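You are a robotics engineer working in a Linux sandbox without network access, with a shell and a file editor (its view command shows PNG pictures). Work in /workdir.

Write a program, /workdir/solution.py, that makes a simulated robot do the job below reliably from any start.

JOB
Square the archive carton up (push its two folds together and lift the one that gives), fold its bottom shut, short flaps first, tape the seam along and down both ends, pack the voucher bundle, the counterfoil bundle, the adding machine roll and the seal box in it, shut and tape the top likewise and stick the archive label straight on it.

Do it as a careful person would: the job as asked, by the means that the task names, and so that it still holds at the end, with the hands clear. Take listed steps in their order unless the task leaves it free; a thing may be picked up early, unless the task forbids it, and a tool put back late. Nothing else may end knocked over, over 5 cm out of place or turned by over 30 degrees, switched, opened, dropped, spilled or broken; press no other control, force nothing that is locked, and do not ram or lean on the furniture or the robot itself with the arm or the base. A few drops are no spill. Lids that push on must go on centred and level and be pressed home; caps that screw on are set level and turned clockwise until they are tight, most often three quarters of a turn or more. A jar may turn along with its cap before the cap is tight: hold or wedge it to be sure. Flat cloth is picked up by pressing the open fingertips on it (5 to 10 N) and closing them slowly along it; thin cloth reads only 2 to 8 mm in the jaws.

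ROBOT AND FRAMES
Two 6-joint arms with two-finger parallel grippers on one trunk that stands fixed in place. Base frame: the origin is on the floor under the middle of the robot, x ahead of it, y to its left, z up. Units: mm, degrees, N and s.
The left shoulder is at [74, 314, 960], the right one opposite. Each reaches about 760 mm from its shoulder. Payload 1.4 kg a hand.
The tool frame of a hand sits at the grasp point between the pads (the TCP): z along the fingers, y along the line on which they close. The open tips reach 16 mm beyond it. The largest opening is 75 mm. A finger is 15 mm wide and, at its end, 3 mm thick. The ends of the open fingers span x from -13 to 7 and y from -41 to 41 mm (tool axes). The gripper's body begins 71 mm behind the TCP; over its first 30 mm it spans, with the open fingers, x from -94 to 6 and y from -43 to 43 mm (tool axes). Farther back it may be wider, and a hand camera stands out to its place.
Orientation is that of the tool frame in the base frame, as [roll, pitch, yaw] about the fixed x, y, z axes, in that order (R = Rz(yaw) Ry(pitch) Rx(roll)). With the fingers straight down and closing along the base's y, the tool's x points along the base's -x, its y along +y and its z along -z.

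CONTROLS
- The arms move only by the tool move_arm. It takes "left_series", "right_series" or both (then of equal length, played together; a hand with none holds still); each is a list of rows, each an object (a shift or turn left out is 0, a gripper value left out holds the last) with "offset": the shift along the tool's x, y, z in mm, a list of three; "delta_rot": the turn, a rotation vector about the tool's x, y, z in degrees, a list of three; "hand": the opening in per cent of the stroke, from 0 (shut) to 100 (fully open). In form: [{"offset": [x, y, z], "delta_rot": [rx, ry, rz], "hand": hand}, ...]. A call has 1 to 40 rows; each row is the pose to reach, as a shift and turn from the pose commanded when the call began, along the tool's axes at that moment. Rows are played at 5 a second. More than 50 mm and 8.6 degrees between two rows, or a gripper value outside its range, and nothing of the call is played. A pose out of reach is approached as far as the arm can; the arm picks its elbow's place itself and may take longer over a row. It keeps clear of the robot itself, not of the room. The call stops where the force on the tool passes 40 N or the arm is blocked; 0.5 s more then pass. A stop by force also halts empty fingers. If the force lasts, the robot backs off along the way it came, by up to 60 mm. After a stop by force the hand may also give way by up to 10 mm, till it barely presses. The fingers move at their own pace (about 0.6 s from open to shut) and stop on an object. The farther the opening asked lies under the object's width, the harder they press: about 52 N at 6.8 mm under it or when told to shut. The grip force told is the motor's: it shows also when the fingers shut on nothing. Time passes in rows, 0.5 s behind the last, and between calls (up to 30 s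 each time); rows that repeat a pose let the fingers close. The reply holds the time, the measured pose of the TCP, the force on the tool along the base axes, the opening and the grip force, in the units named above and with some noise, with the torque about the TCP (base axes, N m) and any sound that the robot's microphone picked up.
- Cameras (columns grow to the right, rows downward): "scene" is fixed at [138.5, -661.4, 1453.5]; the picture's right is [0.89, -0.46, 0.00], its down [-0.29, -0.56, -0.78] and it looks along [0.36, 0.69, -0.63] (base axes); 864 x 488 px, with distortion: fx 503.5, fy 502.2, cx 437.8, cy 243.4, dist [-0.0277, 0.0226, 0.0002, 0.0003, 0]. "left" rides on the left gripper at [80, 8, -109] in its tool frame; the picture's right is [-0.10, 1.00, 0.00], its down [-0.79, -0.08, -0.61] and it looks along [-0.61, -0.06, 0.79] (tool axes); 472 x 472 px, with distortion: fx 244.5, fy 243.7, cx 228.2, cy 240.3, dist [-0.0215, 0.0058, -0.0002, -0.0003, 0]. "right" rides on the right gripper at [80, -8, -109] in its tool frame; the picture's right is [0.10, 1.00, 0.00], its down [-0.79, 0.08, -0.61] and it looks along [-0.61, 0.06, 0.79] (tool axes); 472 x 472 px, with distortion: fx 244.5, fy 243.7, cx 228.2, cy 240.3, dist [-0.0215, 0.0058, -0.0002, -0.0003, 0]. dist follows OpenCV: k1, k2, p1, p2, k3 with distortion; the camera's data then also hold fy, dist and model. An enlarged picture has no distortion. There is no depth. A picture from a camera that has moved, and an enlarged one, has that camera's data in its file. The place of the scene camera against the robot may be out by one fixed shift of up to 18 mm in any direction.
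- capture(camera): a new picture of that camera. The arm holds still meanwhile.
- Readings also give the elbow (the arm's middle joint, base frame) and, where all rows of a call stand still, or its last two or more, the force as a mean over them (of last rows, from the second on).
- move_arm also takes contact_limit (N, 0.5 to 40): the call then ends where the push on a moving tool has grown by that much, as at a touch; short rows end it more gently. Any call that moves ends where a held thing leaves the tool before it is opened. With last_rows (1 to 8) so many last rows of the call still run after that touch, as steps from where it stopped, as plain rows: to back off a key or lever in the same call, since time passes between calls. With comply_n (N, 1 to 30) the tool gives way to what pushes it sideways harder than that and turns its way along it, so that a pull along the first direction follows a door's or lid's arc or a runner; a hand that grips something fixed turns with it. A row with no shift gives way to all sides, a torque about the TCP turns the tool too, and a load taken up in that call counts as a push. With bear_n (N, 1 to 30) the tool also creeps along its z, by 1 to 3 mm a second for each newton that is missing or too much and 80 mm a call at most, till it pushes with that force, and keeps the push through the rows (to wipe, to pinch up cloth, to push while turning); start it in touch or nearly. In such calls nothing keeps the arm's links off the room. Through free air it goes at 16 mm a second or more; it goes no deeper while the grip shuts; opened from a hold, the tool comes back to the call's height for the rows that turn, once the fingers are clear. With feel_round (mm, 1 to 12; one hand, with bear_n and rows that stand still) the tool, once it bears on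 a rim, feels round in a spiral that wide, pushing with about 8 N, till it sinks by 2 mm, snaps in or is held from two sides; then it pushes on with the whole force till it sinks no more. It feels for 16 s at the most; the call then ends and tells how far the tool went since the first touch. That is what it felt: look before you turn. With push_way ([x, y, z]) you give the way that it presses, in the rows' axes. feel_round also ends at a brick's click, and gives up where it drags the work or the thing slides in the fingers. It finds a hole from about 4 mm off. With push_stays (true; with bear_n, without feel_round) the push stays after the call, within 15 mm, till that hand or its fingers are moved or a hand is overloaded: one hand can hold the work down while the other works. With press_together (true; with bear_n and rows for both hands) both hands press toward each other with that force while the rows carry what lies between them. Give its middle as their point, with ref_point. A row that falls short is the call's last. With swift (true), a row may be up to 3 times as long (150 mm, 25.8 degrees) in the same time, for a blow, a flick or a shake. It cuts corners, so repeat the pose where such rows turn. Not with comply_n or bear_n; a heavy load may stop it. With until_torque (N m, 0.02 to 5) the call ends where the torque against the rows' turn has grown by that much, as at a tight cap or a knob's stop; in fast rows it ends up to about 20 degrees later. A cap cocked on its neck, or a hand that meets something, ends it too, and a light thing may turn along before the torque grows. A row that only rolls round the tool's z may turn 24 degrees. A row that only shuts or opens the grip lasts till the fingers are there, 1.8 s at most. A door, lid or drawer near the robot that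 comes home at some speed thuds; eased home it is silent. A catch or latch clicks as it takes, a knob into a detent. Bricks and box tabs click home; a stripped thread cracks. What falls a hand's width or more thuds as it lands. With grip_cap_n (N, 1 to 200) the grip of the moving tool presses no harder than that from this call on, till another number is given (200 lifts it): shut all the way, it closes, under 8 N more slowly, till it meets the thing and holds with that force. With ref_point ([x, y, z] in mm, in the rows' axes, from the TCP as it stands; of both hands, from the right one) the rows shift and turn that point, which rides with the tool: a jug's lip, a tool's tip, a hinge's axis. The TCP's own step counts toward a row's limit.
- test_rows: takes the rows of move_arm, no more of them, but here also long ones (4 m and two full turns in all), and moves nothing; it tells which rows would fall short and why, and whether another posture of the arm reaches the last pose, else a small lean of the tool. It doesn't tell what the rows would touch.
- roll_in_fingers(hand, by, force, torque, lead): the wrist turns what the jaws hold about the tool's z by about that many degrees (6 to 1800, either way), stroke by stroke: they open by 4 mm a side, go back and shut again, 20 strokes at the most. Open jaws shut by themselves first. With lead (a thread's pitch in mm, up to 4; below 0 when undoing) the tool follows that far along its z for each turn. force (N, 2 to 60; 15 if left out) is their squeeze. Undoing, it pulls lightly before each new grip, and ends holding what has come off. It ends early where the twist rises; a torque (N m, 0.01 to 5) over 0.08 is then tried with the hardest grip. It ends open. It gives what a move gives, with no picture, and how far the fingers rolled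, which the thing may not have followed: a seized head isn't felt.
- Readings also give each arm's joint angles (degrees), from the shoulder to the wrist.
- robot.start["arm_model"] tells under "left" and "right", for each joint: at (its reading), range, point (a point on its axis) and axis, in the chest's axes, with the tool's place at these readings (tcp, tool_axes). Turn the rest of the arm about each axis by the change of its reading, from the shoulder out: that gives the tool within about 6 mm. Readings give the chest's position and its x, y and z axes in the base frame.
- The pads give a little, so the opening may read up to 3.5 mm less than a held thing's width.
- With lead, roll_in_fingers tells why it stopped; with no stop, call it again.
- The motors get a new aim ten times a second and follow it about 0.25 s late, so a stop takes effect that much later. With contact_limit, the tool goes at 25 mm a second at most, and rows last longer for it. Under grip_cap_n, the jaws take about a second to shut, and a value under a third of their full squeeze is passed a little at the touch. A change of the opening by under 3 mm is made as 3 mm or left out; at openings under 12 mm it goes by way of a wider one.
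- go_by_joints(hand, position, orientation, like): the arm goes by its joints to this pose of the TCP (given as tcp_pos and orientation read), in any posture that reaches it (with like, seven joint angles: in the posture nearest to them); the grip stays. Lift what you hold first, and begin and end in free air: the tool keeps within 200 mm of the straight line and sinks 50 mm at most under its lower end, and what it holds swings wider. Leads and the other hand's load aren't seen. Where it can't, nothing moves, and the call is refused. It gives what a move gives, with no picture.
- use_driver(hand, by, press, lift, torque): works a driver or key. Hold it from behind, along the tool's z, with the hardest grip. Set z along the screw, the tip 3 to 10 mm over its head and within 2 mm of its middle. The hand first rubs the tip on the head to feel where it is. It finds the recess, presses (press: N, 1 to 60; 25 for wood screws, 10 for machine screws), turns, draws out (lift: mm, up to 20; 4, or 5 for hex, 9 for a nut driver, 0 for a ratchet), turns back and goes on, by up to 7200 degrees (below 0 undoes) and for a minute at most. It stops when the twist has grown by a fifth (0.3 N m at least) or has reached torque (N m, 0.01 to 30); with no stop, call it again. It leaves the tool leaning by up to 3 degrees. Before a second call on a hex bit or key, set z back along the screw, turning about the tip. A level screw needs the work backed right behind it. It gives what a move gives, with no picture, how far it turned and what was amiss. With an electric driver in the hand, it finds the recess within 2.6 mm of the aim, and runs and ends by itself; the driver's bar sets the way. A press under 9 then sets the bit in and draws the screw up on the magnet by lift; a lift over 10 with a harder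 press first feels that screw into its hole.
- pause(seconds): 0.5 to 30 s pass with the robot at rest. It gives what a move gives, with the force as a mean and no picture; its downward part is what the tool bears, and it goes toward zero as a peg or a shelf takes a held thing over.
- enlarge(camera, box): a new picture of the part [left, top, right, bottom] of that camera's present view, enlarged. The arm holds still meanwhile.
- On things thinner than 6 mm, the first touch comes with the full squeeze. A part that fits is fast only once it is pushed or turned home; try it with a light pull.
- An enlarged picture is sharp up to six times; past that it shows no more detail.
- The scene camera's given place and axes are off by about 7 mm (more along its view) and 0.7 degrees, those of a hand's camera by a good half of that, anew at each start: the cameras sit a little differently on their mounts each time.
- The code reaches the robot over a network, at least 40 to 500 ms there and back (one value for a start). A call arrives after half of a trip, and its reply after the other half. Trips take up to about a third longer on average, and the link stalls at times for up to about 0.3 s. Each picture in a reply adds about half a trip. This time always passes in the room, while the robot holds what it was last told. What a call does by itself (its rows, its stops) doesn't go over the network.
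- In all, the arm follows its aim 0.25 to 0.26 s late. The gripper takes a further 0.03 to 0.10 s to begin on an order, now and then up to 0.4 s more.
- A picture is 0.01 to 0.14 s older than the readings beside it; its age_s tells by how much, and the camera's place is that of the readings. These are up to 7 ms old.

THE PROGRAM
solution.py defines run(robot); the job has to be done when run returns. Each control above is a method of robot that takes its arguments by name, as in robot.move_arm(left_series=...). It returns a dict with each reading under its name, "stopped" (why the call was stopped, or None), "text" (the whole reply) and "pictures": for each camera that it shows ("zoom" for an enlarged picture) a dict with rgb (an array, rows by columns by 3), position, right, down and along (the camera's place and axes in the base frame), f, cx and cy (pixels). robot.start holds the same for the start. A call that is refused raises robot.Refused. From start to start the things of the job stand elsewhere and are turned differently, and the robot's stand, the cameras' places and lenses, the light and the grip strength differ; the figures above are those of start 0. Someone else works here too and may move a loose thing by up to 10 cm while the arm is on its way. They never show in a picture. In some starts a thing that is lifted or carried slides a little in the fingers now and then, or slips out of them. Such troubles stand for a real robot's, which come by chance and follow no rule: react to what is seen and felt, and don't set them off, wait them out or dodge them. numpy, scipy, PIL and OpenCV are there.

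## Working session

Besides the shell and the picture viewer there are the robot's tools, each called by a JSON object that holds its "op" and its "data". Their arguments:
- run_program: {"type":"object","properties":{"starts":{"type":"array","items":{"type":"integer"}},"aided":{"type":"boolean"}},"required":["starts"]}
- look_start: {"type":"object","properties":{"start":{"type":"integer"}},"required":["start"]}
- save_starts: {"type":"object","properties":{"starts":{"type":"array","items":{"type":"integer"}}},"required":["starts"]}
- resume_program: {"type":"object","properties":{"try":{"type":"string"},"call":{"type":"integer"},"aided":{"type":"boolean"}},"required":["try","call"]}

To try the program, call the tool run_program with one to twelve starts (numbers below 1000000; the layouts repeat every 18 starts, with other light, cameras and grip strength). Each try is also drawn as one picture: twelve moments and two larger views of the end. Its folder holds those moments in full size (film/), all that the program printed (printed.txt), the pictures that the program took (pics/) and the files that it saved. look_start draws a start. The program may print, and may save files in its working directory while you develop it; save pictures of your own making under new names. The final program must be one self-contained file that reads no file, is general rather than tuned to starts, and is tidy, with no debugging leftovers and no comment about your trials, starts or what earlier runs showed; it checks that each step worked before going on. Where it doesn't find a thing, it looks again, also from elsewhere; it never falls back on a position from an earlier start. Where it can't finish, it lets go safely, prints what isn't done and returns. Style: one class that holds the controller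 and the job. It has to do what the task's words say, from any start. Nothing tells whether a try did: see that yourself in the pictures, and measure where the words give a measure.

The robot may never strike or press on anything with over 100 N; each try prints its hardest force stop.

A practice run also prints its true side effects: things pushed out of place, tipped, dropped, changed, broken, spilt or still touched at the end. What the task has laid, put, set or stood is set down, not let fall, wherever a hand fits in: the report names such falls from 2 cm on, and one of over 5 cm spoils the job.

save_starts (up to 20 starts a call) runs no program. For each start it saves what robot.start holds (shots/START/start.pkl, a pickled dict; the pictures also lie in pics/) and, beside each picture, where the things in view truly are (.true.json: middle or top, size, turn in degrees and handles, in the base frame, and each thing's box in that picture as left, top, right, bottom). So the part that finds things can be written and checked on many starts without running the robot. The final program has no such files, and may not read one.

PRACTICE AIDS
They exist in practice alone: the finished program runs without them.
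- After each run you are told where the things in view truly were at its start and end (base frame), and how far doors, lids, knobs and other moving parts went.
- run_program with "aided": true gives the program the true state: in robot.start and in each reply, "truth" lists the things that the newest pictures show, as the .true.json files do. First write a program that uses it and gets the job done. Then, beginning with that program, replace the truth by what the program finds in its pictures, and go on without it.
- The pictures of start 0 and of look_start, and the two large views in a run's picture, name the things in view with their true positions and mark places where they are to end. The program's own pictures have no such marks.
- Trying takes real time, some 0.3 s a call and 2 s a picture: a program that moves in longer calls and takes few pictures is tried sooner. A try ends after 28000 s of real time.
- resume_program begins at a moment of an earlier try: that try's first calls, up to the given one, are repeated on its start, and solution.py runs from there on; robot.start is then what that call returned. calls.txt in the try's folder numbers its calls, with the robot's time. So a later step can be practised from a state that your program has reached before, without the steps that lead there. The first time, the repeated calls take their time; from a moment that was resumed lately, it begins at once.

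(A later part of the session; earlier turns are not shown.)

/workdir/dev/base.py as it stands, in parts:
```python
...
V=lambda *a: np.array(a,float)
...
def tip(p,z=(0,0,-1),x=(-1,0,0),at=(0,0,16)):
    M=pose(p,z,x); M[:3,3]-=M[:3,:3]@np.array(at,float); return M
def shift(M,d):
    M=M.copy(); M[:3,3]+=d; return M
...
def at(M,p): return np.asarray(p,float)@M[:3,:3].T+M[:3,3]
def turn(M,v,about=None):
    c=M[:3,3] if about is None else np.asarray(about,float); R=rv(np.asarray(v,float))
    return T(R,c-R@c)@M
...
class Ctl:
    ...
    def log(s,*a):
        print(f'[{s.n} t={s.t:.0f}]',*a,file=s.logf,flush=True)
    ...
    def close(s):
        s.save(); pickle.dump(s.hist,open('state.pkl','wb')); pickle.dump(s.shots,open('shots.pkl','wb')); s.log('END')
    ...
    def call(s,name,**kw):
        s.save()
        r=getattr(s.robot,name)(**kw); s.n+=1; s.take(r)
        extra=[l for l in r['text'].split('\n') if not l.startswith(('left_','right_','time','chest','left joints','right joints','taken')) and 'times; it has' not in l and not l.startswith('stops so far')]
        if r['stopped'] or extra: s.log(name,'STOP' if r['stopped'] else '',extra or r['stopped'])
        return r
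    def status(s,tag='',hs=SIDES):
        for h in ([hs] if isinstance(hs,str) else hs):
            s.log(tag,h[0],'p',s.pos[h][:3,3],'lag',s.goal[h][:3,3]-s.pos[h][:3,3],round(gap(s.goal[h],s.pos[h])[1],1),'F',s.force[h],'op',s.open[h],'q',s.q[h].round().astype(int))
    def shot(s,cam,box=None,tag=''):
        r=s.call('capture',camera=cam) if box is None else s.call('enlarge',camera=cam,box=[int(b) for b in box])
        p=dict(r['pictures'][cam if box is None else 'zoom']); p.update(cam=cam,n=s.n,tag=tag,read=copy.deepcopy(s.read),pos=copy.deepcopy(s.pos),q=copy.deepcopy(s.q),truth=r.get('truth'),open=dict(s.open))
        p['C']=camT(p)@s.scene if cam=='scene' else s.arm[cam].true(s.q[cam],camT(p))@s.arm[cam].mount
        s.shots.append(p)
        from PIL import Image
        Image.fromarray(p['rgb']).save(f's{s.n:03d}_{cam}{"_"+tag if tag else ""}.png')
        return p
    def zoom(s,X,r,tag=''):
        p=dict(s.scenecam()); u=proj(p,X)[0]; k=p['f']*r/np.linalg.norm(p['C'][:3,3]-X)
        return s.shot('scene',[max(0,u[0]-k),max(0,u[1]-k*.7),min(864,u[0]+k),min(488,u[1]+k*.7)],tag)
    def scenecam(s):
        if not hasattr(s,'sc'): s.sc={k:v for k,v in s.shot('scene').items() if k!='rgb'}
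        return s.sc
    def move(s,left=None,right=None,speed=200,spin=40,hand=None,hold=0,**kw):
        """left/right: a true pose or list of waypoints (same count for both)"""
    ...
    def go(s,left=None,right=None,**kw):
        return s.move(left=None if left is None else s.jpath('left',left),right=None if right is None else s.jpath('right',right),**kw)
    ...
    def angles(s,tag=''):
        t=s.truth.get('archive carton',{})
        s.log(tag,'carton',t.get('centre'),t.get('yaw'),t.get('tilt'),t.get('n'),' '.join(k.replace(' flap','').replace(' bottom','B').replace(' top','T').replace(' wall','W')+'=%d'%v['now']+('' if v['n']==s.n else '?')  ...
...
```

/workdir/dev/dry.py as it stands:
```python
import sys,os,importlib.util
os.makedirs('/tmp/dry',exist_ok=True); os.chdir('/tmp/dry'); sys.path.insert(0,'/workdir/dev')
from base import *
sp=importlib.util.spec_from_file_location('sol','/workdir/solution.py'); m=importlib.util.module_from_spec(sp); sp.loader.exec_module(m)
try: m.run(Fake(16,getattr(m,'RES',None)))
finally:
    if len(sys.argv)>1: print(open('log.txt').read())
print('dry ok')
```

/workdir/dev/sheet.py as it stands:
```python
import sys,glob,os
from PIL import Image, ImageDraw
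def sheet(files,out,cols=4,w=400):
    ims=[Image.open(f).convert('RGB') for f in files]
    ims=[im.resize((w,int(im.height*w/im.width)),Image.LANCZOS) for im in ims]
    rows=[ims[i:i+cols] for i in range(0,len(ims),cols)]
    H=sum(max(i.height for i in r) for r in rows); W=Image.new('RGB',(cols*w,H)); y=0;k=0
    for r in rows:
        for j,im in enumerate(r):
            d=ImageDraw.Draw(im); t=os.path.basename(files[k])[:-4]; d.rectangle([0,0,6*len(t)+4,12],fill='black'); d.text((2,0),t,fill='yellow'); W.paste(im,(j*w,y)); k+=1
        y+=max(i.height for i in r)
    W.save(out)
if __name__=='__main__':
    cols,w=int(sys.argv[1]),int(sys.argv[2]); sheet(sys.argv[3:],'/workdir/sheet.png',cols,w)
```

View /workdir/sheet.png

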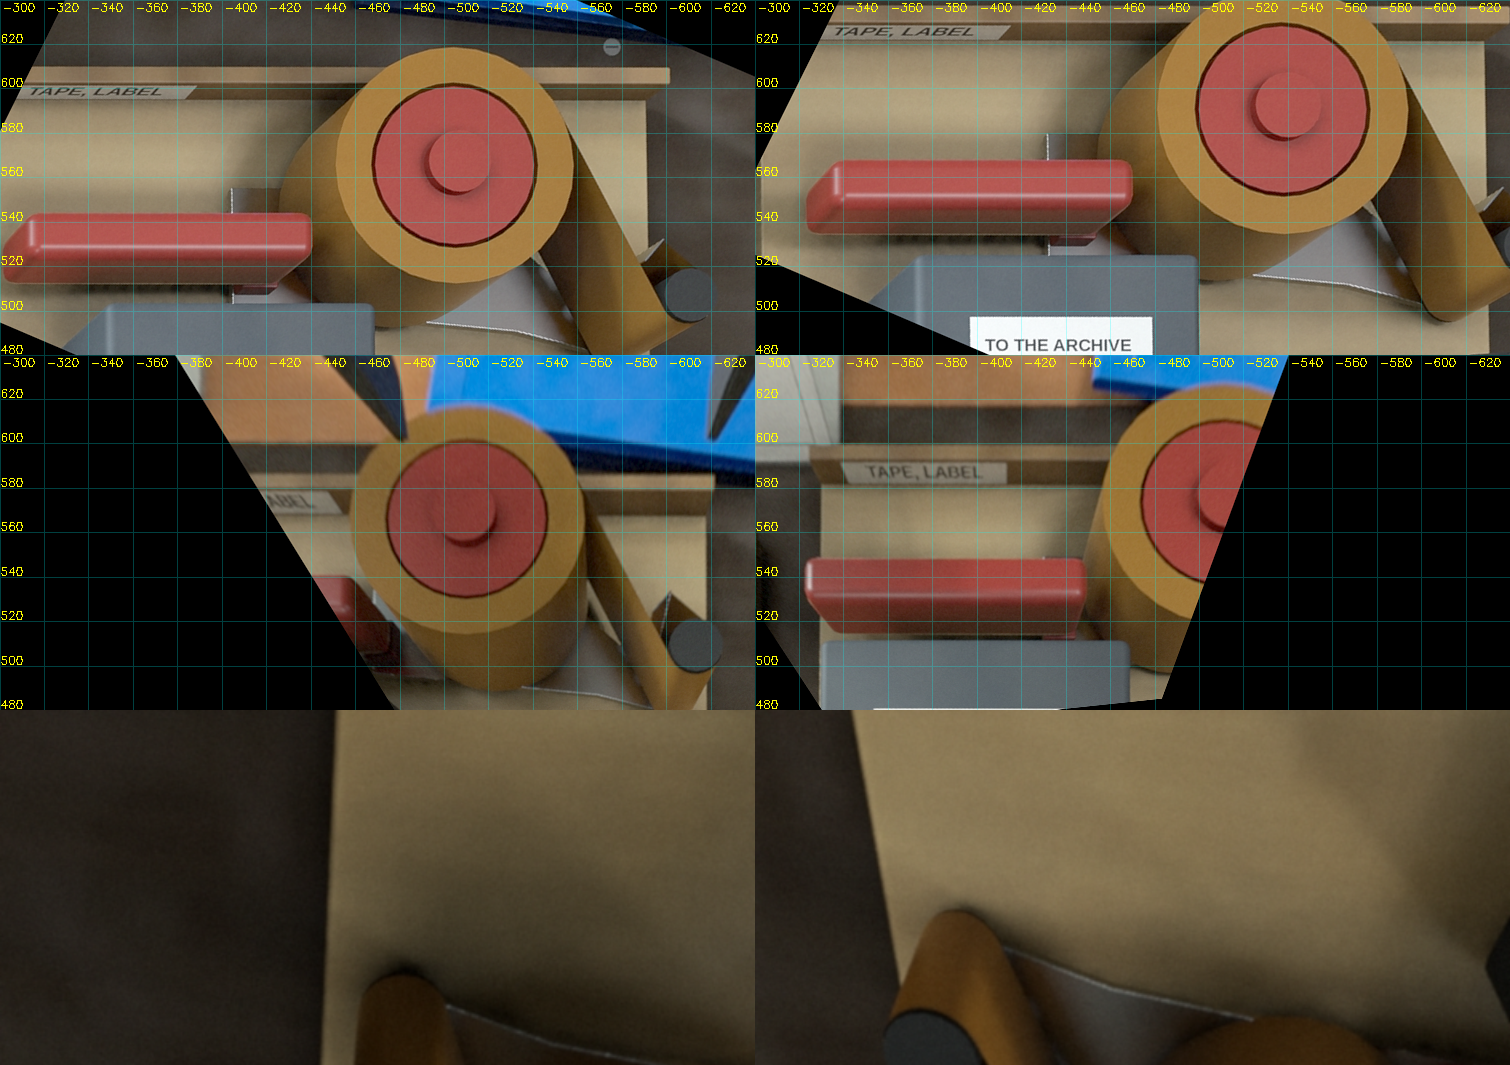

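```bash
cd /workdir
cat > solution.py <<'EOF'
import sys
sys.path.insert(0,'/workdir/dev')
from base import *
def run(robot):
    c=Ctl(robot)
    try:
        c.scenecam()
        def R(p,t=18): return turn(tip(p,(0.05,0,-1),(0,1,0),(7,0,14)),(-t,0,0),p)
        def L(p,t=0): return turn(tip(p,(0.15,0,-1),(0,-1,0),(7,0,14)),(t,0,0),p)
        c.go(left=L((480,110,900)),right=R((480,-282,900)))
        c.move(left=L((480,110,770)),right=R((480,-282,770))); c.status()
        c.zoom(V(480,-90,790),330,'a')
        c.move(left=L((480,110,745)),contact_limit=5,speed=25); c.status('','left')
        c.move(right=R((480,-282,745)),contact_limit=5,speed=25); c.status('','right')
        zl=at(c.pos['left'],(7,0,14))[2]; zr=at(c.pos['right'],(7,0,14))[2]; c.log('z',zl,zr)
        c.move(left=L((480,101,zl+1.5)),right=R((480,-273,zr+1.5)),speed=25); c.status(); c.angles()
        c.shot('left'); c.shot('right'); c.zoom(V(480,-90,790),330,'b')
        def arc(a): a=np.radians(a); return R((480,-120-151*np.cos(a),zr+151*np.sin(a)-4*np.sin(a)))
        last=0
        for a in (10,20,35,50,70,90,110,120):
            c.move(right=[arc(x) for x in np.linspace(last,a,6)[1:]],speed=40); last=a; c.status(a); 
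            if a in(20,50,90,120): c.zoom(V(480,-90,790),330,f'{a}')
            c.angles()
        for a in (100,80,60,40):
            c.move(right=[arc(x) for x in np.linspace(last,a,4)[1:]],speed=60); last=a; c.angles(a)
        c.move(right=shift(c.goal['right'],(0,-30,120)))
        c.zoom(V(480,-90,790),330,'end'); c.angles()
        c.call('pause',seconds=10); c.angles()
    finally: c.close()
EOF
python3 dev/dry.py 2>&1 | tail -3
```

```text
    if worst>2: raise RuntimeError(f'out of reach {h} {worst:.1f} {q.round()}')
                ^^^^^^^^^^^^^^^^^^^^^^^^^^^^^^^^^^^^^^^^^^^^^^^^^^^^^^^^^^^^^^^
RuntimeError: out of reach right 2.5 [ 25.  44.  58.  83. 109. 118.]
```

```bash
cd /workdir; sed -i 's/tip(p,(0.05,0,-1),(0,1,0),(7,0,14))/tip(p,(0.05,0,-1),(-.4,1,0),(7,0,14))/; s/right=R((480,-282,900)))/right=R((480,-282,900)),hand={"right":0})/' solution.py; python3 dev/dry.py 2>&1 | tail -3
```

```text
    if worst>2: raise RuntimeError(f'out of reach {h} {worst:.1f} {q.round()}')
                ^^^^^^^^^^^^^^^^^^^^^^^^^^^^^^^^^^^^^^^^^^^^^^^^^^^^^^^^^^^^^^^
RuntimeError: out of reach right 109.4 [ 30.  64.  21.  88. 109. 102.]
```

{"op": "run_program", "data": {"starts": [16], "aided": true}}

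```text
start 16: the program crashed; ended at 26 s after 17 calls; force stops 0; side effects: none; picture: runs/009_start16/film.png
truly, at the start (base frame, mm): archive carton middle [480.0, -10.0, 752.0], turned -90.0 degrees; voucher bundle middle [394.0, 282.0, 776.0], turned -99.0 degrees; archive carton inside top [440.0, -10.0, 828.0], turned -90.0 degrees; counterfoil bundle middle [590.0, 251.0, 774.0], turned -99.0 degrees; adding machine roll middle [499.0, 310.0, 781.0], turned -99.0 degrees; seal box middle [485.0, 223.0, 777.0], turned -99.0 degrees; archive label middle [413.0, -400.0, 837.0], turned -90.0 degrees; label feeder middle [439.0, -400.0, 799.0], turned -90.0 degrees; tape board middle [495.0, -470.0, 764.0], turned -90.0 degrees; red tape gun middle [559.0, -472.0, 791.0], turned -90.0 degrees; archive carton right bottom flap middle [400.0, -195.0, 754.0], turned to -0.0 degrees (shut 90.0, open 0.0); archive carton back bottom flap middle [396.0, -160.0, 761.0], turned to 0.0 degrees (shut 90.0, open 0.0); goods board middle [495.0, 266.0, 764.0], turned -99.0 degrees; archive carton back wall middle [480.0, -160.0, 761.0], turned to 178.0 degrees (shut 90.0, open 0.0)
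truly, at the end (base frame, mm): archive carton middle [480.0, -9.0, 752.0], turned -90.0 degrees; voucher bundle middle [394.0, 282.0, 776.0], turned -99.0 degrees; archive carton inside top [441.0, -9.0, 828.0], turned -90.0 degrees; counterfoil bundle middle [590.0, 251.0, 774.0], turned -99.0 degrees; adding machine roll middle [499.0, 310.0, 781.0], turned -99.0 degrees; seal box middle [485.0, 223.0, 777.0], turned -99.0 degrees; archive label middle [413.0, -400.0, 837.0], turned -90.0 degrees; archive carton left wall middle [480.0, 26.0, 758.0], turned to 2.0 degrees (shut 90.0, open 0.0); archive carton left bottom flap middle [400.0, 26.0, 758.0], turned to 0.0 degrees (shut 90.0, open 0.0); archive carton left top flap middle [560.0, 26.0, 758.0], turned to 0.0 degrees (shut 90.0, open 0.0); archive carton front bottom flap middle [396.0, -9.0, 752.0], turned to 0.0 degrees (shut 90.0, open 0.0); archive carton front top flap middle [564.0, -9.0, 752.0], turned to 0.0 degrees (shut 90.0, open 0.0); archive carton back wall middle [480.0, -159.0, 761.0], turned to 178.0 degrees (shut 90.0, open 0.0); goods board middle [495.0, 266.0, 764.0], turned -99.0 degrees; archive carton back bottom flap middle [396.0, -159.0, 761.0], turned to 0.0 degrees (shut 90.0, open 0.0); archive carton back top flap middle [564.0, -159.0, 761.0], turned to 0.0 degrees (shut 90.0, open 0.0)
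truly, parts that move: archive carton right bottom flap turns from 90 (shut) to 0 (open) degrees: -0 at the start, -0 to -0 on the way, -0 at the end; archive carton back bottom flap turns from 90 (shut) to 0 (open) degrees: 0 at the start, 0 to 0 on the way, 0 at the end; archive carton back wall turns from 90 (shut) to 0 (open) degrees: 178 at the start, 178 to 178 on the way, 178 at the end; archive carton left wall turns from 90 (shut) to 0 (open) degrees: 2 at the start, 2 to 2 on the way, 2 at the end; archive carton left bottom flap turns from 90 (shut) to 0 (open) degrees: 0 at the start, 0 to 0 on the way, 0 at the end; archive carton left top flap turns from 90 (shut) to 0 (open) degrees: 0 at the start, 0 to 0 on the way, 0 at the end; archive carton back top flap turns from 90 (shut) to 0 (open) degrees: 0 at the start, 0 to 0 on the way, 0 at the end; archive carton front bottom flap turns from 90 (shut) to 0 (open) degrees: 0 at the start, 0 to 0 on the way, 0 at the end
Traceback (most recent call last):
  File "solution.py", line 21, in run
    c.move(right=[arc(x) for x in np.linspace(last,a,6)[1:]],speed=40); last=a; c.status(a);
    ~~~~~~^^^^^^^^^^^^^^^^^^^^^^^^^^^^^^^^^^^^^^^^^^^^^^^^^^^^^^^^^^^^
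  File "/workdir/dev/base.py", line 93, in move
    if worst>2: raise RuntimeError(f'out of reach {h} {worst:.1f} {q.round()}')
                ^^^^^^^^^^^^^^^^^^^^^^^^^^^^^^^^^^^^^^^^^^^^^^^^^^^^^^^^^^^^^^^
RuntimeError: out of reach right 8.0 [ 24.  51.  45.  88. 109.  96.]
```

```bash
cd /workdir/runs/009_start16; cut -c1-170 log.txt; python3 ../../dev/sheet.py 3 520 s00[2-9]*.png s0[1-9]*png
```

```text
[3 t=6]  l p [479.  116.5 784.6] lag [-1.1  0.5 -0.8] 0.3 F [-0.1 -0.8  1.4] op 75.1 q [ 21  39  99  30  94 108]
[3 t=6]  r p [ 480.7 -283.3  788.2] lag [ 1.2 -0.5 -2.8] 0.4 F [-0.7 -0.1  0.5] op 0.0 q [  4  44  88  47 110  75]
[5 t=8] move_arm STOP ["stopped in row 5 (left hand): the force on the tool changed by as much as was asked; the commanded pose now lies on the row's line, as far along a
[5 t=8]  l p [478.9 116.8 773.8] lag [0. 0. 0.] 0.0 F [ 0.1  0.3 -0.4] op 75.1 q [ 21  40 100  29  94 108]
[6 t=10]  r p [ 481.3 -282.8  766.5] lag [ 0.6 -1.  -6.1] 0.6 F [-0.1  0.7  0.5] op 0.0 q [  4  46  89  43 110  75]
[6 t=10] z 759.2560557728063 751.0491359107779
[7 t=12]  l p [477.5 109.1 775. ] lag [ 0.4 -1.1 -0.4] 0.3 F [-1.8  0.2  0.5] op 75.1 q [ 22  40  99  29  95 109]
[7 t=12]  r p [ 478.6 -274.6  768.1] lag [ 3.2 -0.2 -0.1] 0.2 F [-0.7 -0.9 -1.1] op 0.0 q [  6  46  89  45 110  76]
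[7 t=12]  carton [480.0, -10.0, 752.0] -90.0 0 7 backB=0 backT=0 backW=178 frontB=0 leftB=0 leftT=0 leftW=2 rightB=0
[11 t=16] 10 l p [477.6 109.2 775.1] lag [ 0.3 -1.2 -0.5] 0.3 F [0.  0.4 1. ] op 75.1 q [ 22  40  99  29  95 109]
[11 t=16] 10 r p [ 480.1 -270.5  791.9] lag [ 1.8 -0.   0.1] 0.2 F [ 2.1 -0.1 -1.9] op 0.0 q [  6  44  86  49 110  77]
[11 t=16]  carton [480.0, -9.0, 752.0] -90.0 0 11 backB=0 backT=0 backW=178 frontB=0 frontT=0 leftB=0 leftT=0 leftW=2 rightB=0?
[12 t=17] 20 l p [477.6 109.2 775.1] lag [ 0.3 -1.2 -0.5] 0.3 F [-0.7  1.   0.2] op 75.1 q [ 22  40  99  29  95 109]
[12 t=17] 20 r p [ 478.6 -263.7  816.3] lag [ 3.2 -0.1  0.5] 0.2 F [-1.1 -0.9 -0.4] op 0.0 q [  7  41  84  54 110  78]
[13 t=17]  carton [480.0, -9.0, 752.0] -90.0 0 13 backB=0 backT=0 backW=178 frontB=0 frontT=0 leftB=0 leftT=0 leftW=2 rightB=0?
[14 t=20] 35 l p [477.6 109.1 775.2] lag [ 0.3 -1.1 -0.6] 0.3 F [-1.1 -0.5 -0.6] op 75.1 q [ 22  40  99  29  95 109]
[14 t=20] 35 r p [ 478.5 -246.1  850. ] lag [3.4 0.5 0.8] 0.3 F [-0.5 -0.5 -0.4] op 0.0 q [  9  40  79  62 110  80]
[14 t=20]  carton [480.0, -9.0, 752.0] -90.0 0 14 backB=0 backT=0 backW=178 frontB=0 frontT=0 leftB=0 leftT=0 leftW=2 rightB=0?
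[15 t=22] 50 l p [477.7 109.2 775.2] lag [ 0.2 -1.2 -0.6] 0.3 F [0.1 0.6 0.3] op 75.1 q [ 22  40  99  29  95 109]
[15 t=22] 50 r p [ 479.4 -218.5  879.4] lag [ 2.5 -0.4 -0.3] 0.2 F [-2.7 -1.2 -1.2] op 0.0 q [ 13  40  73  69 110  84]
[16 t=22]  carton [480.0, -9.0, 752.0] -90.0 0 16 backB=0 backT=0 backW=178 frontB=0 frontT=0 leftB=0 leftT=0 leftW=2 rightB=0?
[17 t=25] 70 l p [477.7 109.  775.1] lag [ 0.2 -1.  -0.5] 0.3 F [-0.4  0.5 -0.4] op 75.1 q [ 22  40  99  29  95 109]
[17 t=25] 70 r p [ 480.1 -174.   909.2] lag [ 1.8  0.6 -4.6] 0.4 F [-1.6 -1.3  0.1] op 0.0 q [ 18  42  61  80 110  90]
[17 t=25]  carton [480.0, -9.0, 752.0] -90.0 0 17 backB=0 backT=0 backW=178 frontB=0 frontT=0 leftB=0 leftT=0 leftW=2 rightB=0?
[17 t=25] END
```

View /workdir/sheet.png

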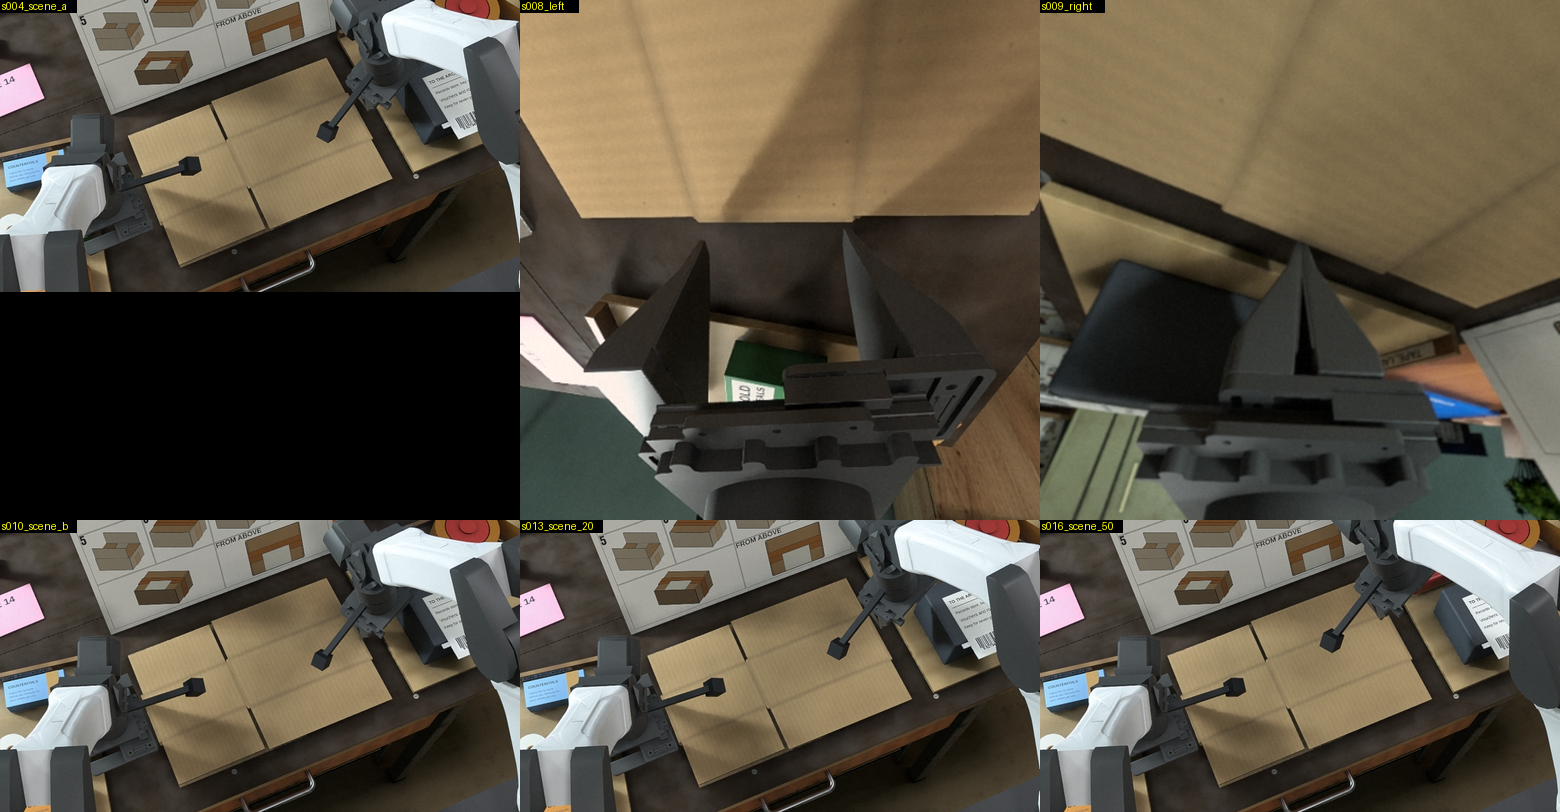

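```bash
cd /workdir; cat > solution.py <<'EOF'
import sys
sys.path.insert(0,'/workdir/dev')
from base import *
def run(robot):
    c=Ctl(robot)
    try:
        c.scenecam()
        def R(p,t=15,o=.15): return turn(tip(p,(o,0,-1),(-.4,1,0),(7,0,14)),(-t,0,0),p)
        def L(p,t=0): return tip(p,(0.2,0,-1),(-.3,-1,0),(7,0,14))
        c.go(left=L((480,110,900)),right=R((480,-282,900)),hand={'left':0,'right':0})
        c.move(left=L((480,110,770)),right=R((480,-282,770))); c.status()
        for z in (750,745,740,735,730,740,748):
            c.move(left=L((480,110,z)),right=R((480,-282,z)),hold=3); c.status(z)
        for d in (8,12,16):
            c.move(left=L((480,110-d,750)),right=R((480,-282+d,750)),speed=25,hold=3); c.status(d); c.angles()
        def arc(a): 
            t=a; a=np.radians(a); return R((480,-120-146*np.cos(a),750+146*np.sin(a)),15-min(t,60)/4,.15+t/400)
        last=0
        for a in (10,20,35,50,70,90,110,120):
            c.move(right=[arc(x) for x in np.linspace(last,a,6)[1:]],speed=40); last=a; c.status(a); 
            if a in(20,50,90,120): c.zoom(V(480,-90,790),330,f'{a}')
            c.angles()
        for a in (100,80,60,40):
            c.move(right=[arc(x) for x in np.linspace(last,a,4)[1:]],speed=60); last=a; c.angles(a)
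        c.move(right=shift(c.goal['right'],(-20,-30,100)))
        c.zoom(V(480,-90,790),330,'end'); c.angles()
        c.call('pause',seconds=10); c.angles()
    finally: c.close()
EOF
python3 dev/dry.py 2>&1 | tail -1
```

```text
dry ok
```

{"op": "run_program", "data": {"starts": [16], "aided": true}}

```text
start 16: the program ran to its end; ended at 65 s after 32 calls; force stops 0; side effects: archive carton left is still touched; picture: runs/010_start16/film.png
truly, at the start (base frame, mm): archive carton middle [480.0, -10.0, 752.0], turned -90.0 degrees; voucher bundle middle [394.0, 282.0, 776.0], turned -99.0 degrees; archive carton inside top [440.0, -10.0, 828.0], turned -90.0 degrees; counterfoil bundle middle [590.0, 251.0, 774.0], turned -99.0 degrees; adding machine roll middle [499.0, 310.0, 781.0], turned -99.0 degrees; seal box middle [485.0, 223.0, 777.0], turned -99.0 degrees; archive label middle [413.0, -400.0, 837.0], turned -90.0 degrees; label feeder middle [439.0, -400.0, 799.0], turned -90.0 degrees; tape board middle [495.0, -470.0, 764.0], turned -90.0 degrees; red tape gun middle [559.0, -472.0, 791.0], turned -90.0 degrees; archive carton right bottom flap middle [400.0, -195.0, 754.0], turned to -0.0 degrees (shut 90.0, open 0.0); archive carton back bottom flap middle [396.0, -160.0, 761.0], turned to 0.0 degrees (shut 90.0, open 0.0); goods board middle [495.0, 266.0, 764.0], turned -99.0 degrees; archive carton back wall middle [480.0, -160.0, 761.0], turned to 178.0 degrees (shut 90.0, open 0.0)
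truly, at the end (base frame, mm): archive carton middle [480.0, -7.0, 752.0], turned -90.0 degrees; voucher bundle middle [394.0, 282.0, 776.0], turned -99.0 degrees; archive carton inside top [441.0, -7.0, 828.0], turned -90.0 degrees; counterfoil bundle middle [590.0, 251.0, 774.0], turned -99.0 degrees; adding machine roll middle [499.0, 310.0, 781.0], turned -99.0 degrees; seal box middle [485.0, 223.0, 777.0], turned -99.0 degrees; archive label middle [413.0, -400.0, 837.0], turned -90.0 degrees; archive carton left wall middle [480.0, 28.0, 758.0], turned to 2.0 degrees (shut 90.0, open 0.0); archive carton left bottom flap middle [401.0, 28.0, 758.0], turned to 0.0 degrees (shut 90.0, open 0.0); archive carton left top flap middle [560.0, 27.0, 758.0], turned to 0.0 degrees (shut 90.0, open 0.0); archive carton front bottom flap middle [396.0, -7.0, 752.0], turned to -0.0 degrees (shut 90.0, open 0.0); archive carton front top flap middle [564.0, -8.0, 752.0], turned to -0.0 degrees (shut 90.0, open 0.0); goods board middle [495.0, 266.0, 764.0], turned -99.0 degrees; stationery drawer middle [464.0, -50.0, 637.0], slid to 0.0 (shut 0.0, open 270.0); label feeder middle [439.0, -400.0, 799.0], turned -90.0 degrees; archive carton back wall middle [479.0, -157.0, 761.0], turned to 178.0 degrees (shut 90.0, open 0.0)
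truly, parts that move: archive carton right bottom flap turns from 90 (shut) to 0 (open) degrees: -0 at the start, -0 to -0 on the way, -0 at the end; archive carton back bottom flap turns from 90 (shut) to 0 (open) degrees: 0 at the start, 0 to 0 on the way, 0 at the end; archive carton back wall turns from 90 (shut) to 0 (open) degrees: 178 at the start, 178 to 178 on the way, 178 at the end; archive carton left wall turns from 90 (shut) to 0 (open) degrees: 2 at the start, 2 to 2 on the way, 2 at the end; archive carton left bottom flap turns from 90 (shut) to 0 (open) degrees: 0 at the start, 0 to 0 on the way, 0 at the end; archive carton left top flap turns from 90 (shut) to 0 (open) degrees: 0 at the start, 0 to 0 on the way, 0 at the end; archive carton back top flap turns from 90 (shut) to 0 (open) degrees: 0 at the start, 0 to 0 on the way, 0 at the end; archive carton front bottom flap turns from 90 (shut) to 0 (open) degrees: 0 at the start, 0 to 0 on the way, -0 at the end
```

```bash
cd /workdir/runs/010_start16; cut -c1-130 log.txt | sed 's/ op .*//'; python3 ../../dev/sheet.py 3 480 s00[2-9]*.png s0[1-9]*png
```

```text
[3 t=6]  l p [480.5 115.2 785.1] lag [-1.3  1.5 -1.1] 0.3 F [-0.4 -0.4  0.6]
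[3 t=6]  r p [ 478.9 -284.5  788. ] lag [ 1.6 -0.1 -2.6] 0.2 F [-0.5 -0.2  0.9]
[4 t=8] 750 l p [480.7 116.1 766.4] lag [-1.5  0.6 -2.3] 0.1 F [-0.9  0.6  3.5]
[4 t=8] 750 r p [ 481.6 -284.2  771.9] lag [-1.2 -0.4 -6.5] 0.6 F [-0.2  0.2  0.8]
[5 t=9] 745 l p [480.6 116.  766. ] lag [-1.4  0.7 -6.9] 0.2 F [-0.9  0.5  4.4]
[5 t=9] 745 r p [ 481.9 -285.   771.1] lag [ -1.4   0.4 -10.6] 0.8 F [-2.7  0.6  4.6]
[6 t=11] 740 l p [480.6 115.9 765.7] lag [ -1.4   0.8 -11.6] 0.2 F [-1.6  1.1  6.1]
[6 t=11] 740 r p [ 482.  -286.6  769.9] lag [ -1.5   2.  -14.5] 1.3 F [-3.5  1.2  7. ]
[7 t=13] 735 l p [480.5 115.6 765.3] lag [ -1.3   1.1 -16.2] 0.3 F [-2.5  1.7  8.1]
[7 t=13] 735 r p [ 482.1 -286.9  769.5] lag [ -1.6   2.3 -19.1] 1.4 F [-4.5  2.   8.9]
[8 t=14] 730 l p [480.3 115.3 764.7] lag [ -1.1   1.4 -20.6] 0.4 F [-4.3  2.5 10. ]
[8 t=14] 730 r p [ 481.8 -287.8  768.3] lag [ -1.4   3.2 -22.9] 2.4 F [-6.2  2.  11.8]
[9 t=16] 740 l p [480.4 115.5 765.7] lag [ -1.2   1.2 -11.6] 0.5 F [-1.2  0.9  5.3]
[9 t=16] 740 r p [ 481.6 -287.7  768.8] lag [ -1.1   3.1 -13.4] 2.3 F [-2.6  1.9  7.4]
[10 t=18] 748 l p [480.3 115.7 766.3] lag [-1.1  1.  -4.2] 0.5 F [0.2 0.1 0.9]
[10 t=18] 748 r p [ 481.6 -283.6  769.1] lag [-1.1 -1.  -5.7] 0.7 F [-0.6  0.9  1. ]
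[11 t=20] 8 l p [478.3 109.4 766.8] lag [ 0.9 -0.7 -2.7] 0.2 F [-0.5  0.6  0.2]
[11 t=20] 8 r p [ 481.5 -278.7  769.2] lag [-1.   2.  -3.8] 0.5 F [-1.  -0.5  0.2]
[11 t=20]  carton [480.0, -10.0, 752.0] -90.0 0 11 backB=0 backT=0 backW=178 frontB=0 leftB=0 leftT=0 leftW=2 rightB=0
[12 t=21] 12 l p [479.6 106.3 766.5] lag [-0.4 -1.6 -2.4] 0.3 F [-1.3  0.9  0.4]
[12 t=21] 12 r p [ 480.5 -275.   766.6] lag [-0.1  2.4 -1.2] 0.4 F [-0.9 -0.4  0. ]
[12 t=21]  carton [480.0, -9.0, 752.0] -90.0 0 12 backB=0 backT=0 backW=178 frontB=0 leftB=0 leftT=0 leftW=2 rightB=0
[13 t=23] 16 l p [479.8 105.3 766.6] lag [-0.7 -4.6 -2.5] 0.7 F [-1.7  2.   1.9]
[13 t=23] 16 r p [ 479.8 -272.7  766.7] lag [ 0.6  4.1 -1.3] 0.5 F [-0.9 -1.1 -0. ]
[13 t=23]  carton [480.0, -7.0, 752.0] -90.0 0 13 backB=0 backT=0 backW=178 frontB=0 leftB=0 leftT=0 leftW=2 rightB=0
[14 t=25] 10 l p [479.9 105.2 766.7] lag [-0.7 -4.5 -2.6] 0.7 F [-1.6  2.2  2.1]
[14 t=25] 10 r p [ 480.  -267.6  788.5] lag [0.1 0.6 2.2] 0.4 F [ 2.   0.1 -1. ]
[14 t=25]  carton [480.0, -7.0, 752.0] -90.0 0 14 backB=0 backT=0 backW=178 frontB=0 leftB=0 leftT=0 leftW=2 rightB=0
[15 t=26] 20 l p [479.9 105.2 766.7] lag [-0.7 -4.5 -2.6] 0.7 F [-1.3  2.5  2.1]
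[15 t=26] 20 r p [ 478.7 -261.2  812.7] lag [1.1 0.1 2.4] 0.3 F [ 1.  -0.5 -0.4]
[16 t=26]  carton [480.0, -7.0, 752.0] -90.0 0 16 backB=0 backT=0 backW=178 frontB=0 leftB=0 leftT=0 leftW=2 rightB=0
[17 t=29] 35 l p [479.9 105.2 766.7] lag [-0.7 -4.5 -2.6] 0.7 F [-0.7  1.3  0.8]
[17 t=29] 35 r p [ 478.  -246.   845.1] lag [1.2 1.5 3.5] 0.5 F [ 0.9 -0.3 -2. ]
[17 t=29]  carton [480.0, -7.0, 752.0] -90.0 0 17 backB=0 backT=0 backW=178 frontB=0 frontT=0 leftB=0 leftT=0 leftW=2 rightB=0
[18 t=31] 50 l p [479.9 105.2 766.7] lag [-0.8 -4.5 -2.6] 0.7 F [-1.   1.1  2. ]
[18 t=31] 50 r p [ 478.  -220.6  872.6] lag [0.7 0.8 3.7] 0.7 F [-0.8  0.1 -0.6]
[19 t=31]  carton [480.0, -7.0, 752.0] -90.0 0 19 backB=0 backT=0? backW=178 frontB=0 frontT=0 leftB=0 leftT=0 leftW=2 rightB=0
[20 t=34] 70 l p [479.9 105.2 766.7] lag [-0.8 -4.5 -2.6] 0.7 F [-1.3  1.2  2.1]
[20 t=34] 70 r p [ 476.9 -176.6  898.8] lag [1.1 0.2 2.5] 0.4 F [-2.3 -0.2 -0.7]
[20 t=34]  carton [480.0, -7.0, 752.0] -90.0 0 20 backB=0 backT=0? backW=178 frontB=0 frontT=0 leftB=0 leftT=0 leftW=2 rightB=0
[21 t=37] 90 l p [479.9 105.2 766.7] lag [-0.8 -4.5 -2.6] 0.7 F [-1.8  1.1  2. ]
[21 t=37] 90 r p [ 475.9 -127.6  909.9] lag [1.4 1.1 0. ] 0.3 F [-1.4 -1.  -0.1]
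[22 t=37]  carton [480.0, -7.0, 752.0] -90.0 0 22 backB=0 backT=0 backW=178 frontB=0 frontT=0 leftB=0 leftT=0 leftW=2 rightB=0?
[23 t=41] 110 l p [479.9 105.2 766.7] lag [-0.7 -4.5 -2.6] 0.6 F [-1.   1.9  2.1]
[23 t=41] 110 r p [475.3 -77.6 901.2] lag [ 1.4  1.  -0.2] 0.2 F [-2.5 -1.2 -0.1]
[23 t=41]  carton [480.0, -7.0, 752.0] -90.0 0 23 backB=0 backT=0 backW=178 frontB=0 frontT=0 leftB=0 leftT=0 leftW=2 rightB=0?
[24 t=43] 120 l p [479.9 105.2 766.7] lag [-0.7 -4.5 -2.6] 0.7 F [-1.4  1.7  1.5]
[24 t=43] 120 r p [475.7 -54.6 891.9] lag [ 0.7  1.1 -1.8] 0.3 F [ 1.  -0.1  0.2]
[25 t=43]  carton [480.0, -7.0, 752.0] -90.0 0 25 backB=0 backT=0 backW=178 frontB=0 frontT=0 leftB=0 leftT=0 leftW=2 rightB=0?
[26 t=46] 100 carton [480.0, -7.0, 752.0] -90.0 0 26 backB=0 backT=0 backW=178 frontB=0 frontT=0 leftB=0 leftT=0 leftW=2 rightB=0?
[27 t=48] 80 carton [480.0, -7.0, 752.0] -90.0 0 27 backB=0 backT=0 backW=178 frontB=0 frontT=0 leftB=0 leftT=0 leftW=2 rightB=0?
[28 t=50] 60 carton [480.0, -7.0, 752.0] -90.0 0 28 backB=0 backT=0? backW=178 frontB=0 frontT=0 leftB=0 leftT=0 leftW=2 rightB=0
[29 t=52] 40 carton [480.0, -7.0, 752.0] -90.0 0 29 backB=0 backT=0 backW=178 frontB=0 frontT=0 leftB=0 leftT=0 leftW=2 rightB=0
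[31 t=53]  carton [480.0, -7.0, 752.0] -90.0 0 31 backB=0? backT=0? backW=178? frontB=0 frontT=0 leftB=0 leftT=0 leftW=2 rightB=0
[32 t=65]  carton [480.0, -7.0, 752.0] -90.0 0 32 backB=0? backT=0? backW=178? frontB=0 frontT=0 leftB=0 leftT=0 leftW=2 rightB=0
[32 t=65] ENDTraceback (most recent call last):
  File "/workdir/runs/010_start16/../../dev/sheet.py", line 14, in <module>
    cols,w=int(sys.argv[1]),int(sys.argv[2]); sheet(sys.argv[3:],'/workdir/sheet.png',cols,w)
                                              ~~~~~^^^^^^^^^^^^^^^^^^^^^^^^^^^^^^^^^^^^^^^^^^
  File "/workdir/runs/010_start16/../../dev/sheet.py", line 4, in sheet
    ims=[Image.open(f).convert('RGB') for f in files]
         ~~~~~~~~~~^^^
    fp = builtins.open(filename, "rb")
FileNotFoundError: [Errno 2] No such file or directory: 's00[2-9]*.png'
```

View /workdir/sheet.png

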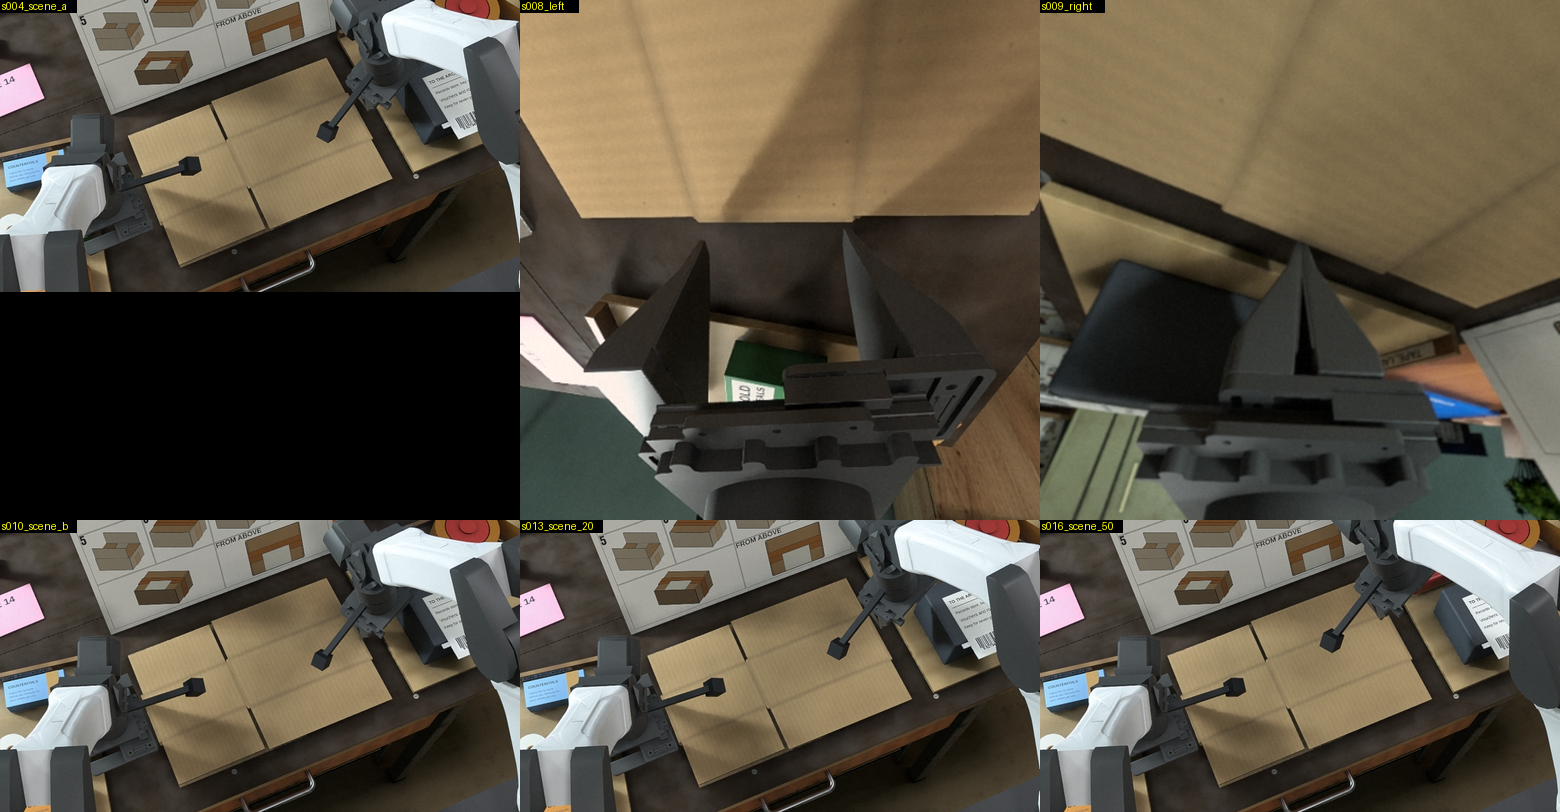

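```bash
cd /workdir
cat > dev/res.sh <<'EOF'
#!/bin/bash
# newest run: log + sheet. args: cols width [grep pattern]
d=$(ls -dt /workdir/runs/*/ | head -1); cd $d; echo $d; grep -E "${3:-.}" log.txt | sed 's/ q \[.*//; s/  */ /g' | cut -c1-190
rm -f /workdir/sheet.png; f=$(ls s[0-9]*.png 2>/dev/null | grep -v s001_scene); [ -n "$f" ] && python3 /workdir/dev/sheet.py ${1:-3} ${2:-480} $f
EOF
chmod +x dev/res.sh
python3 - <<'EOF'
s=open('solution.py').read()
s=s.replace("""        for z in (750,745,740,735,730,740,748):
            c.move(left=L((480,110,z)),right=R((480,-282,z)),hold=3); c.status(z)
        for d in (8,12,16):
            c.move(left=L((480,110-d,750)),right=R((480,-282+d,750)),speed=25,hold=3); c.status(d); c.angles()
""","""        c.move(left=L((480,110,748)),right=R((480,-282,750)))
        for d in (20,30):
            c.move(left=L((480,110-d,748)),right=R((480,-282+d,752)),speed=25,hold=3); c.status(d); c.angles()
""").replace("-120-146*np.cos(a),750+146*np.sin(a)","-120+20-152*np.cos(a),752+152*np.sin(a)-12*np.sin(a)").replace("c.status(a); ","c.status(a,'right')").replace("(10,20,35,50,70,90,110,120)","(10,20,35,50,70,90,110)").replace("in(20,50,90,120)","in(20,50,90,110)")
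open('solution.py','w').write(s)
EOF
python3 dev/dry.py 2>&1 | tail -1
```

```text
dry ok
```

{"op": "run_program", "data": {"starts": [16], "aided": true}}

```text
start 16: the program ran to its end; ended at 55 s after 24 calls; force stops 0; side effects: none; picture: runs/011_start16/film.png
truly, at the start (base frame, mm): archive carton middle [480.0, -10.0, 752.0], turned -90.0 degrees; voucher bundle middle [394.0, 282.0, 776.0], turned -99.0 degrees; archive carton inside top [440.0, -10.0, 828.0], turned -90.0 degrees; counterfoil bundle middle [590.0, 251.0, 774.0], turned -99.0 degrees; adding machine roll middle [499.0, 310.0, 781.0], turned -99.0 degrees; seal box middle [485.0, 223.0, 777.0], turned -99.0 degrees; archive label middle [413.0, -400.0, 837.0], turned -90.0 degrees; label feeder middle [439.0, -400.0, 799.0], turned -90.0 degrees; tape board middle [495.0, -470.0, 764.0], turned -90.0 degrees; red tape gun middle [559.0, -472.0, 791.0], turned -90.0 degrees; archive carton right bottom flap middle [400.0, -195.0, 754.0], turned to -0.0 degrees (shut 90.0, open 0.0); archive carton back bottom flap middle [396.0, -160.0, 761.0], turned to 0.0 degrees (shut 90.0, open 0.0); goods board middle [495.0, 266.0, 764.0], turned -99.0 degrees; archive carton back wall middle [480.0, -160.0, 761.0], turned to 178.0 degrees (shut 90.0, open 0.0)
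truly, at the end (base frame, mm): archive carton middle [497.0, -35.0, 752.0], turned -87.0 degrees; voucher bundle middle [394.0, 282.0, 776.0], turned -99.0 degrees; archive carton inside top [458.0, -37.0, 828.0], turned -87.0 degrees; counterfoil bundle middle [590.0, 251.0, 774.0], turned -99.0 degrees; adding machine roll middle [499.0, 310.0, 781.0], turned -99.0 degrees; seal box middle [485.0, 223.0, 777.0], turned -99.0 degrees; archive label middle [413.0, -400.0, 837.0], turned -90.0 degrees; archive carton left wall middle [495.0, 0.0, 758.0], turned to 2.0 degrees (shut 90.0, open 0.0); archive carton left bottom flap middle [416.0, -4.0, 759.0], turned to -0.7 degrees (shut 90.0, open 0.0); archive carton left top flap middle [575.0, 5.0, 758.0], turned to -0.0 degrees (shut 90.0, open 0.0); goods board middle [495.0, 266.0, 764.0], turned -99.0 degrees; archive carton front bottom flap middle [414.0, -40.0, 752.0], turned to 1.0 degrees (shut 90.0, open 0.0); archive carton front top flap middle [581.0, -30.0, 752.0], turned to 0.4 degrees (shut 90.0, open 0.0); archive carton back bottom flap middle [422.0, -189.0, 761.0], turned to -0.2 degrees (shut 90.0, open 0.0); stationery drawer middle [464.0, -50.0, 637.0], slid to 0.0 (shut 0.0, open 270.0); label feeder middle [439.0, -400.0, 799.0], turned -90.0 degrees
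truly, parts that move: archive carton right bottom flap turns from 90 (shut) to 0 (open) degrees: -0 at the start, -0 to 0.5 on the way, 0.5 at the end; archive carton back bottom flap turns from 90 (shut) to 0 (open) degrees: 0 at the start, -0.2 to 0 on the way, -0.2 at the end; archive carton back wall turns from 90 (shut) to 0 (open) degrees: 178 at the start, 178 to 178 on the way, 178 at the end; archive carton left wall turns from 90 (shut) to 0 (open) degrees: 2 at the start, 1.9 to 2 on the way, 2 at the end; archive carton left bottom flap turns from 90 (shut) to 0 (open) degrees: 0 at the start, -0.7 to 0 on the way, -0.7 at the end; archive carton left top flap turns from 90 (shut) to 0 (open) degrees: 0 at the start, 0 to 0.1 on the way, -0 at the end; archive carton back top flap turns from 90 (shut) to 0 (open) degrees: 0 at the start, -1.4 to 0 on the way, -0.9 at the end; archive carton front bottom flap turns from 90 (shut) to 0 (open) degrees: 0 at the start, 0 to 1.1 on the way, 1 at the end
```

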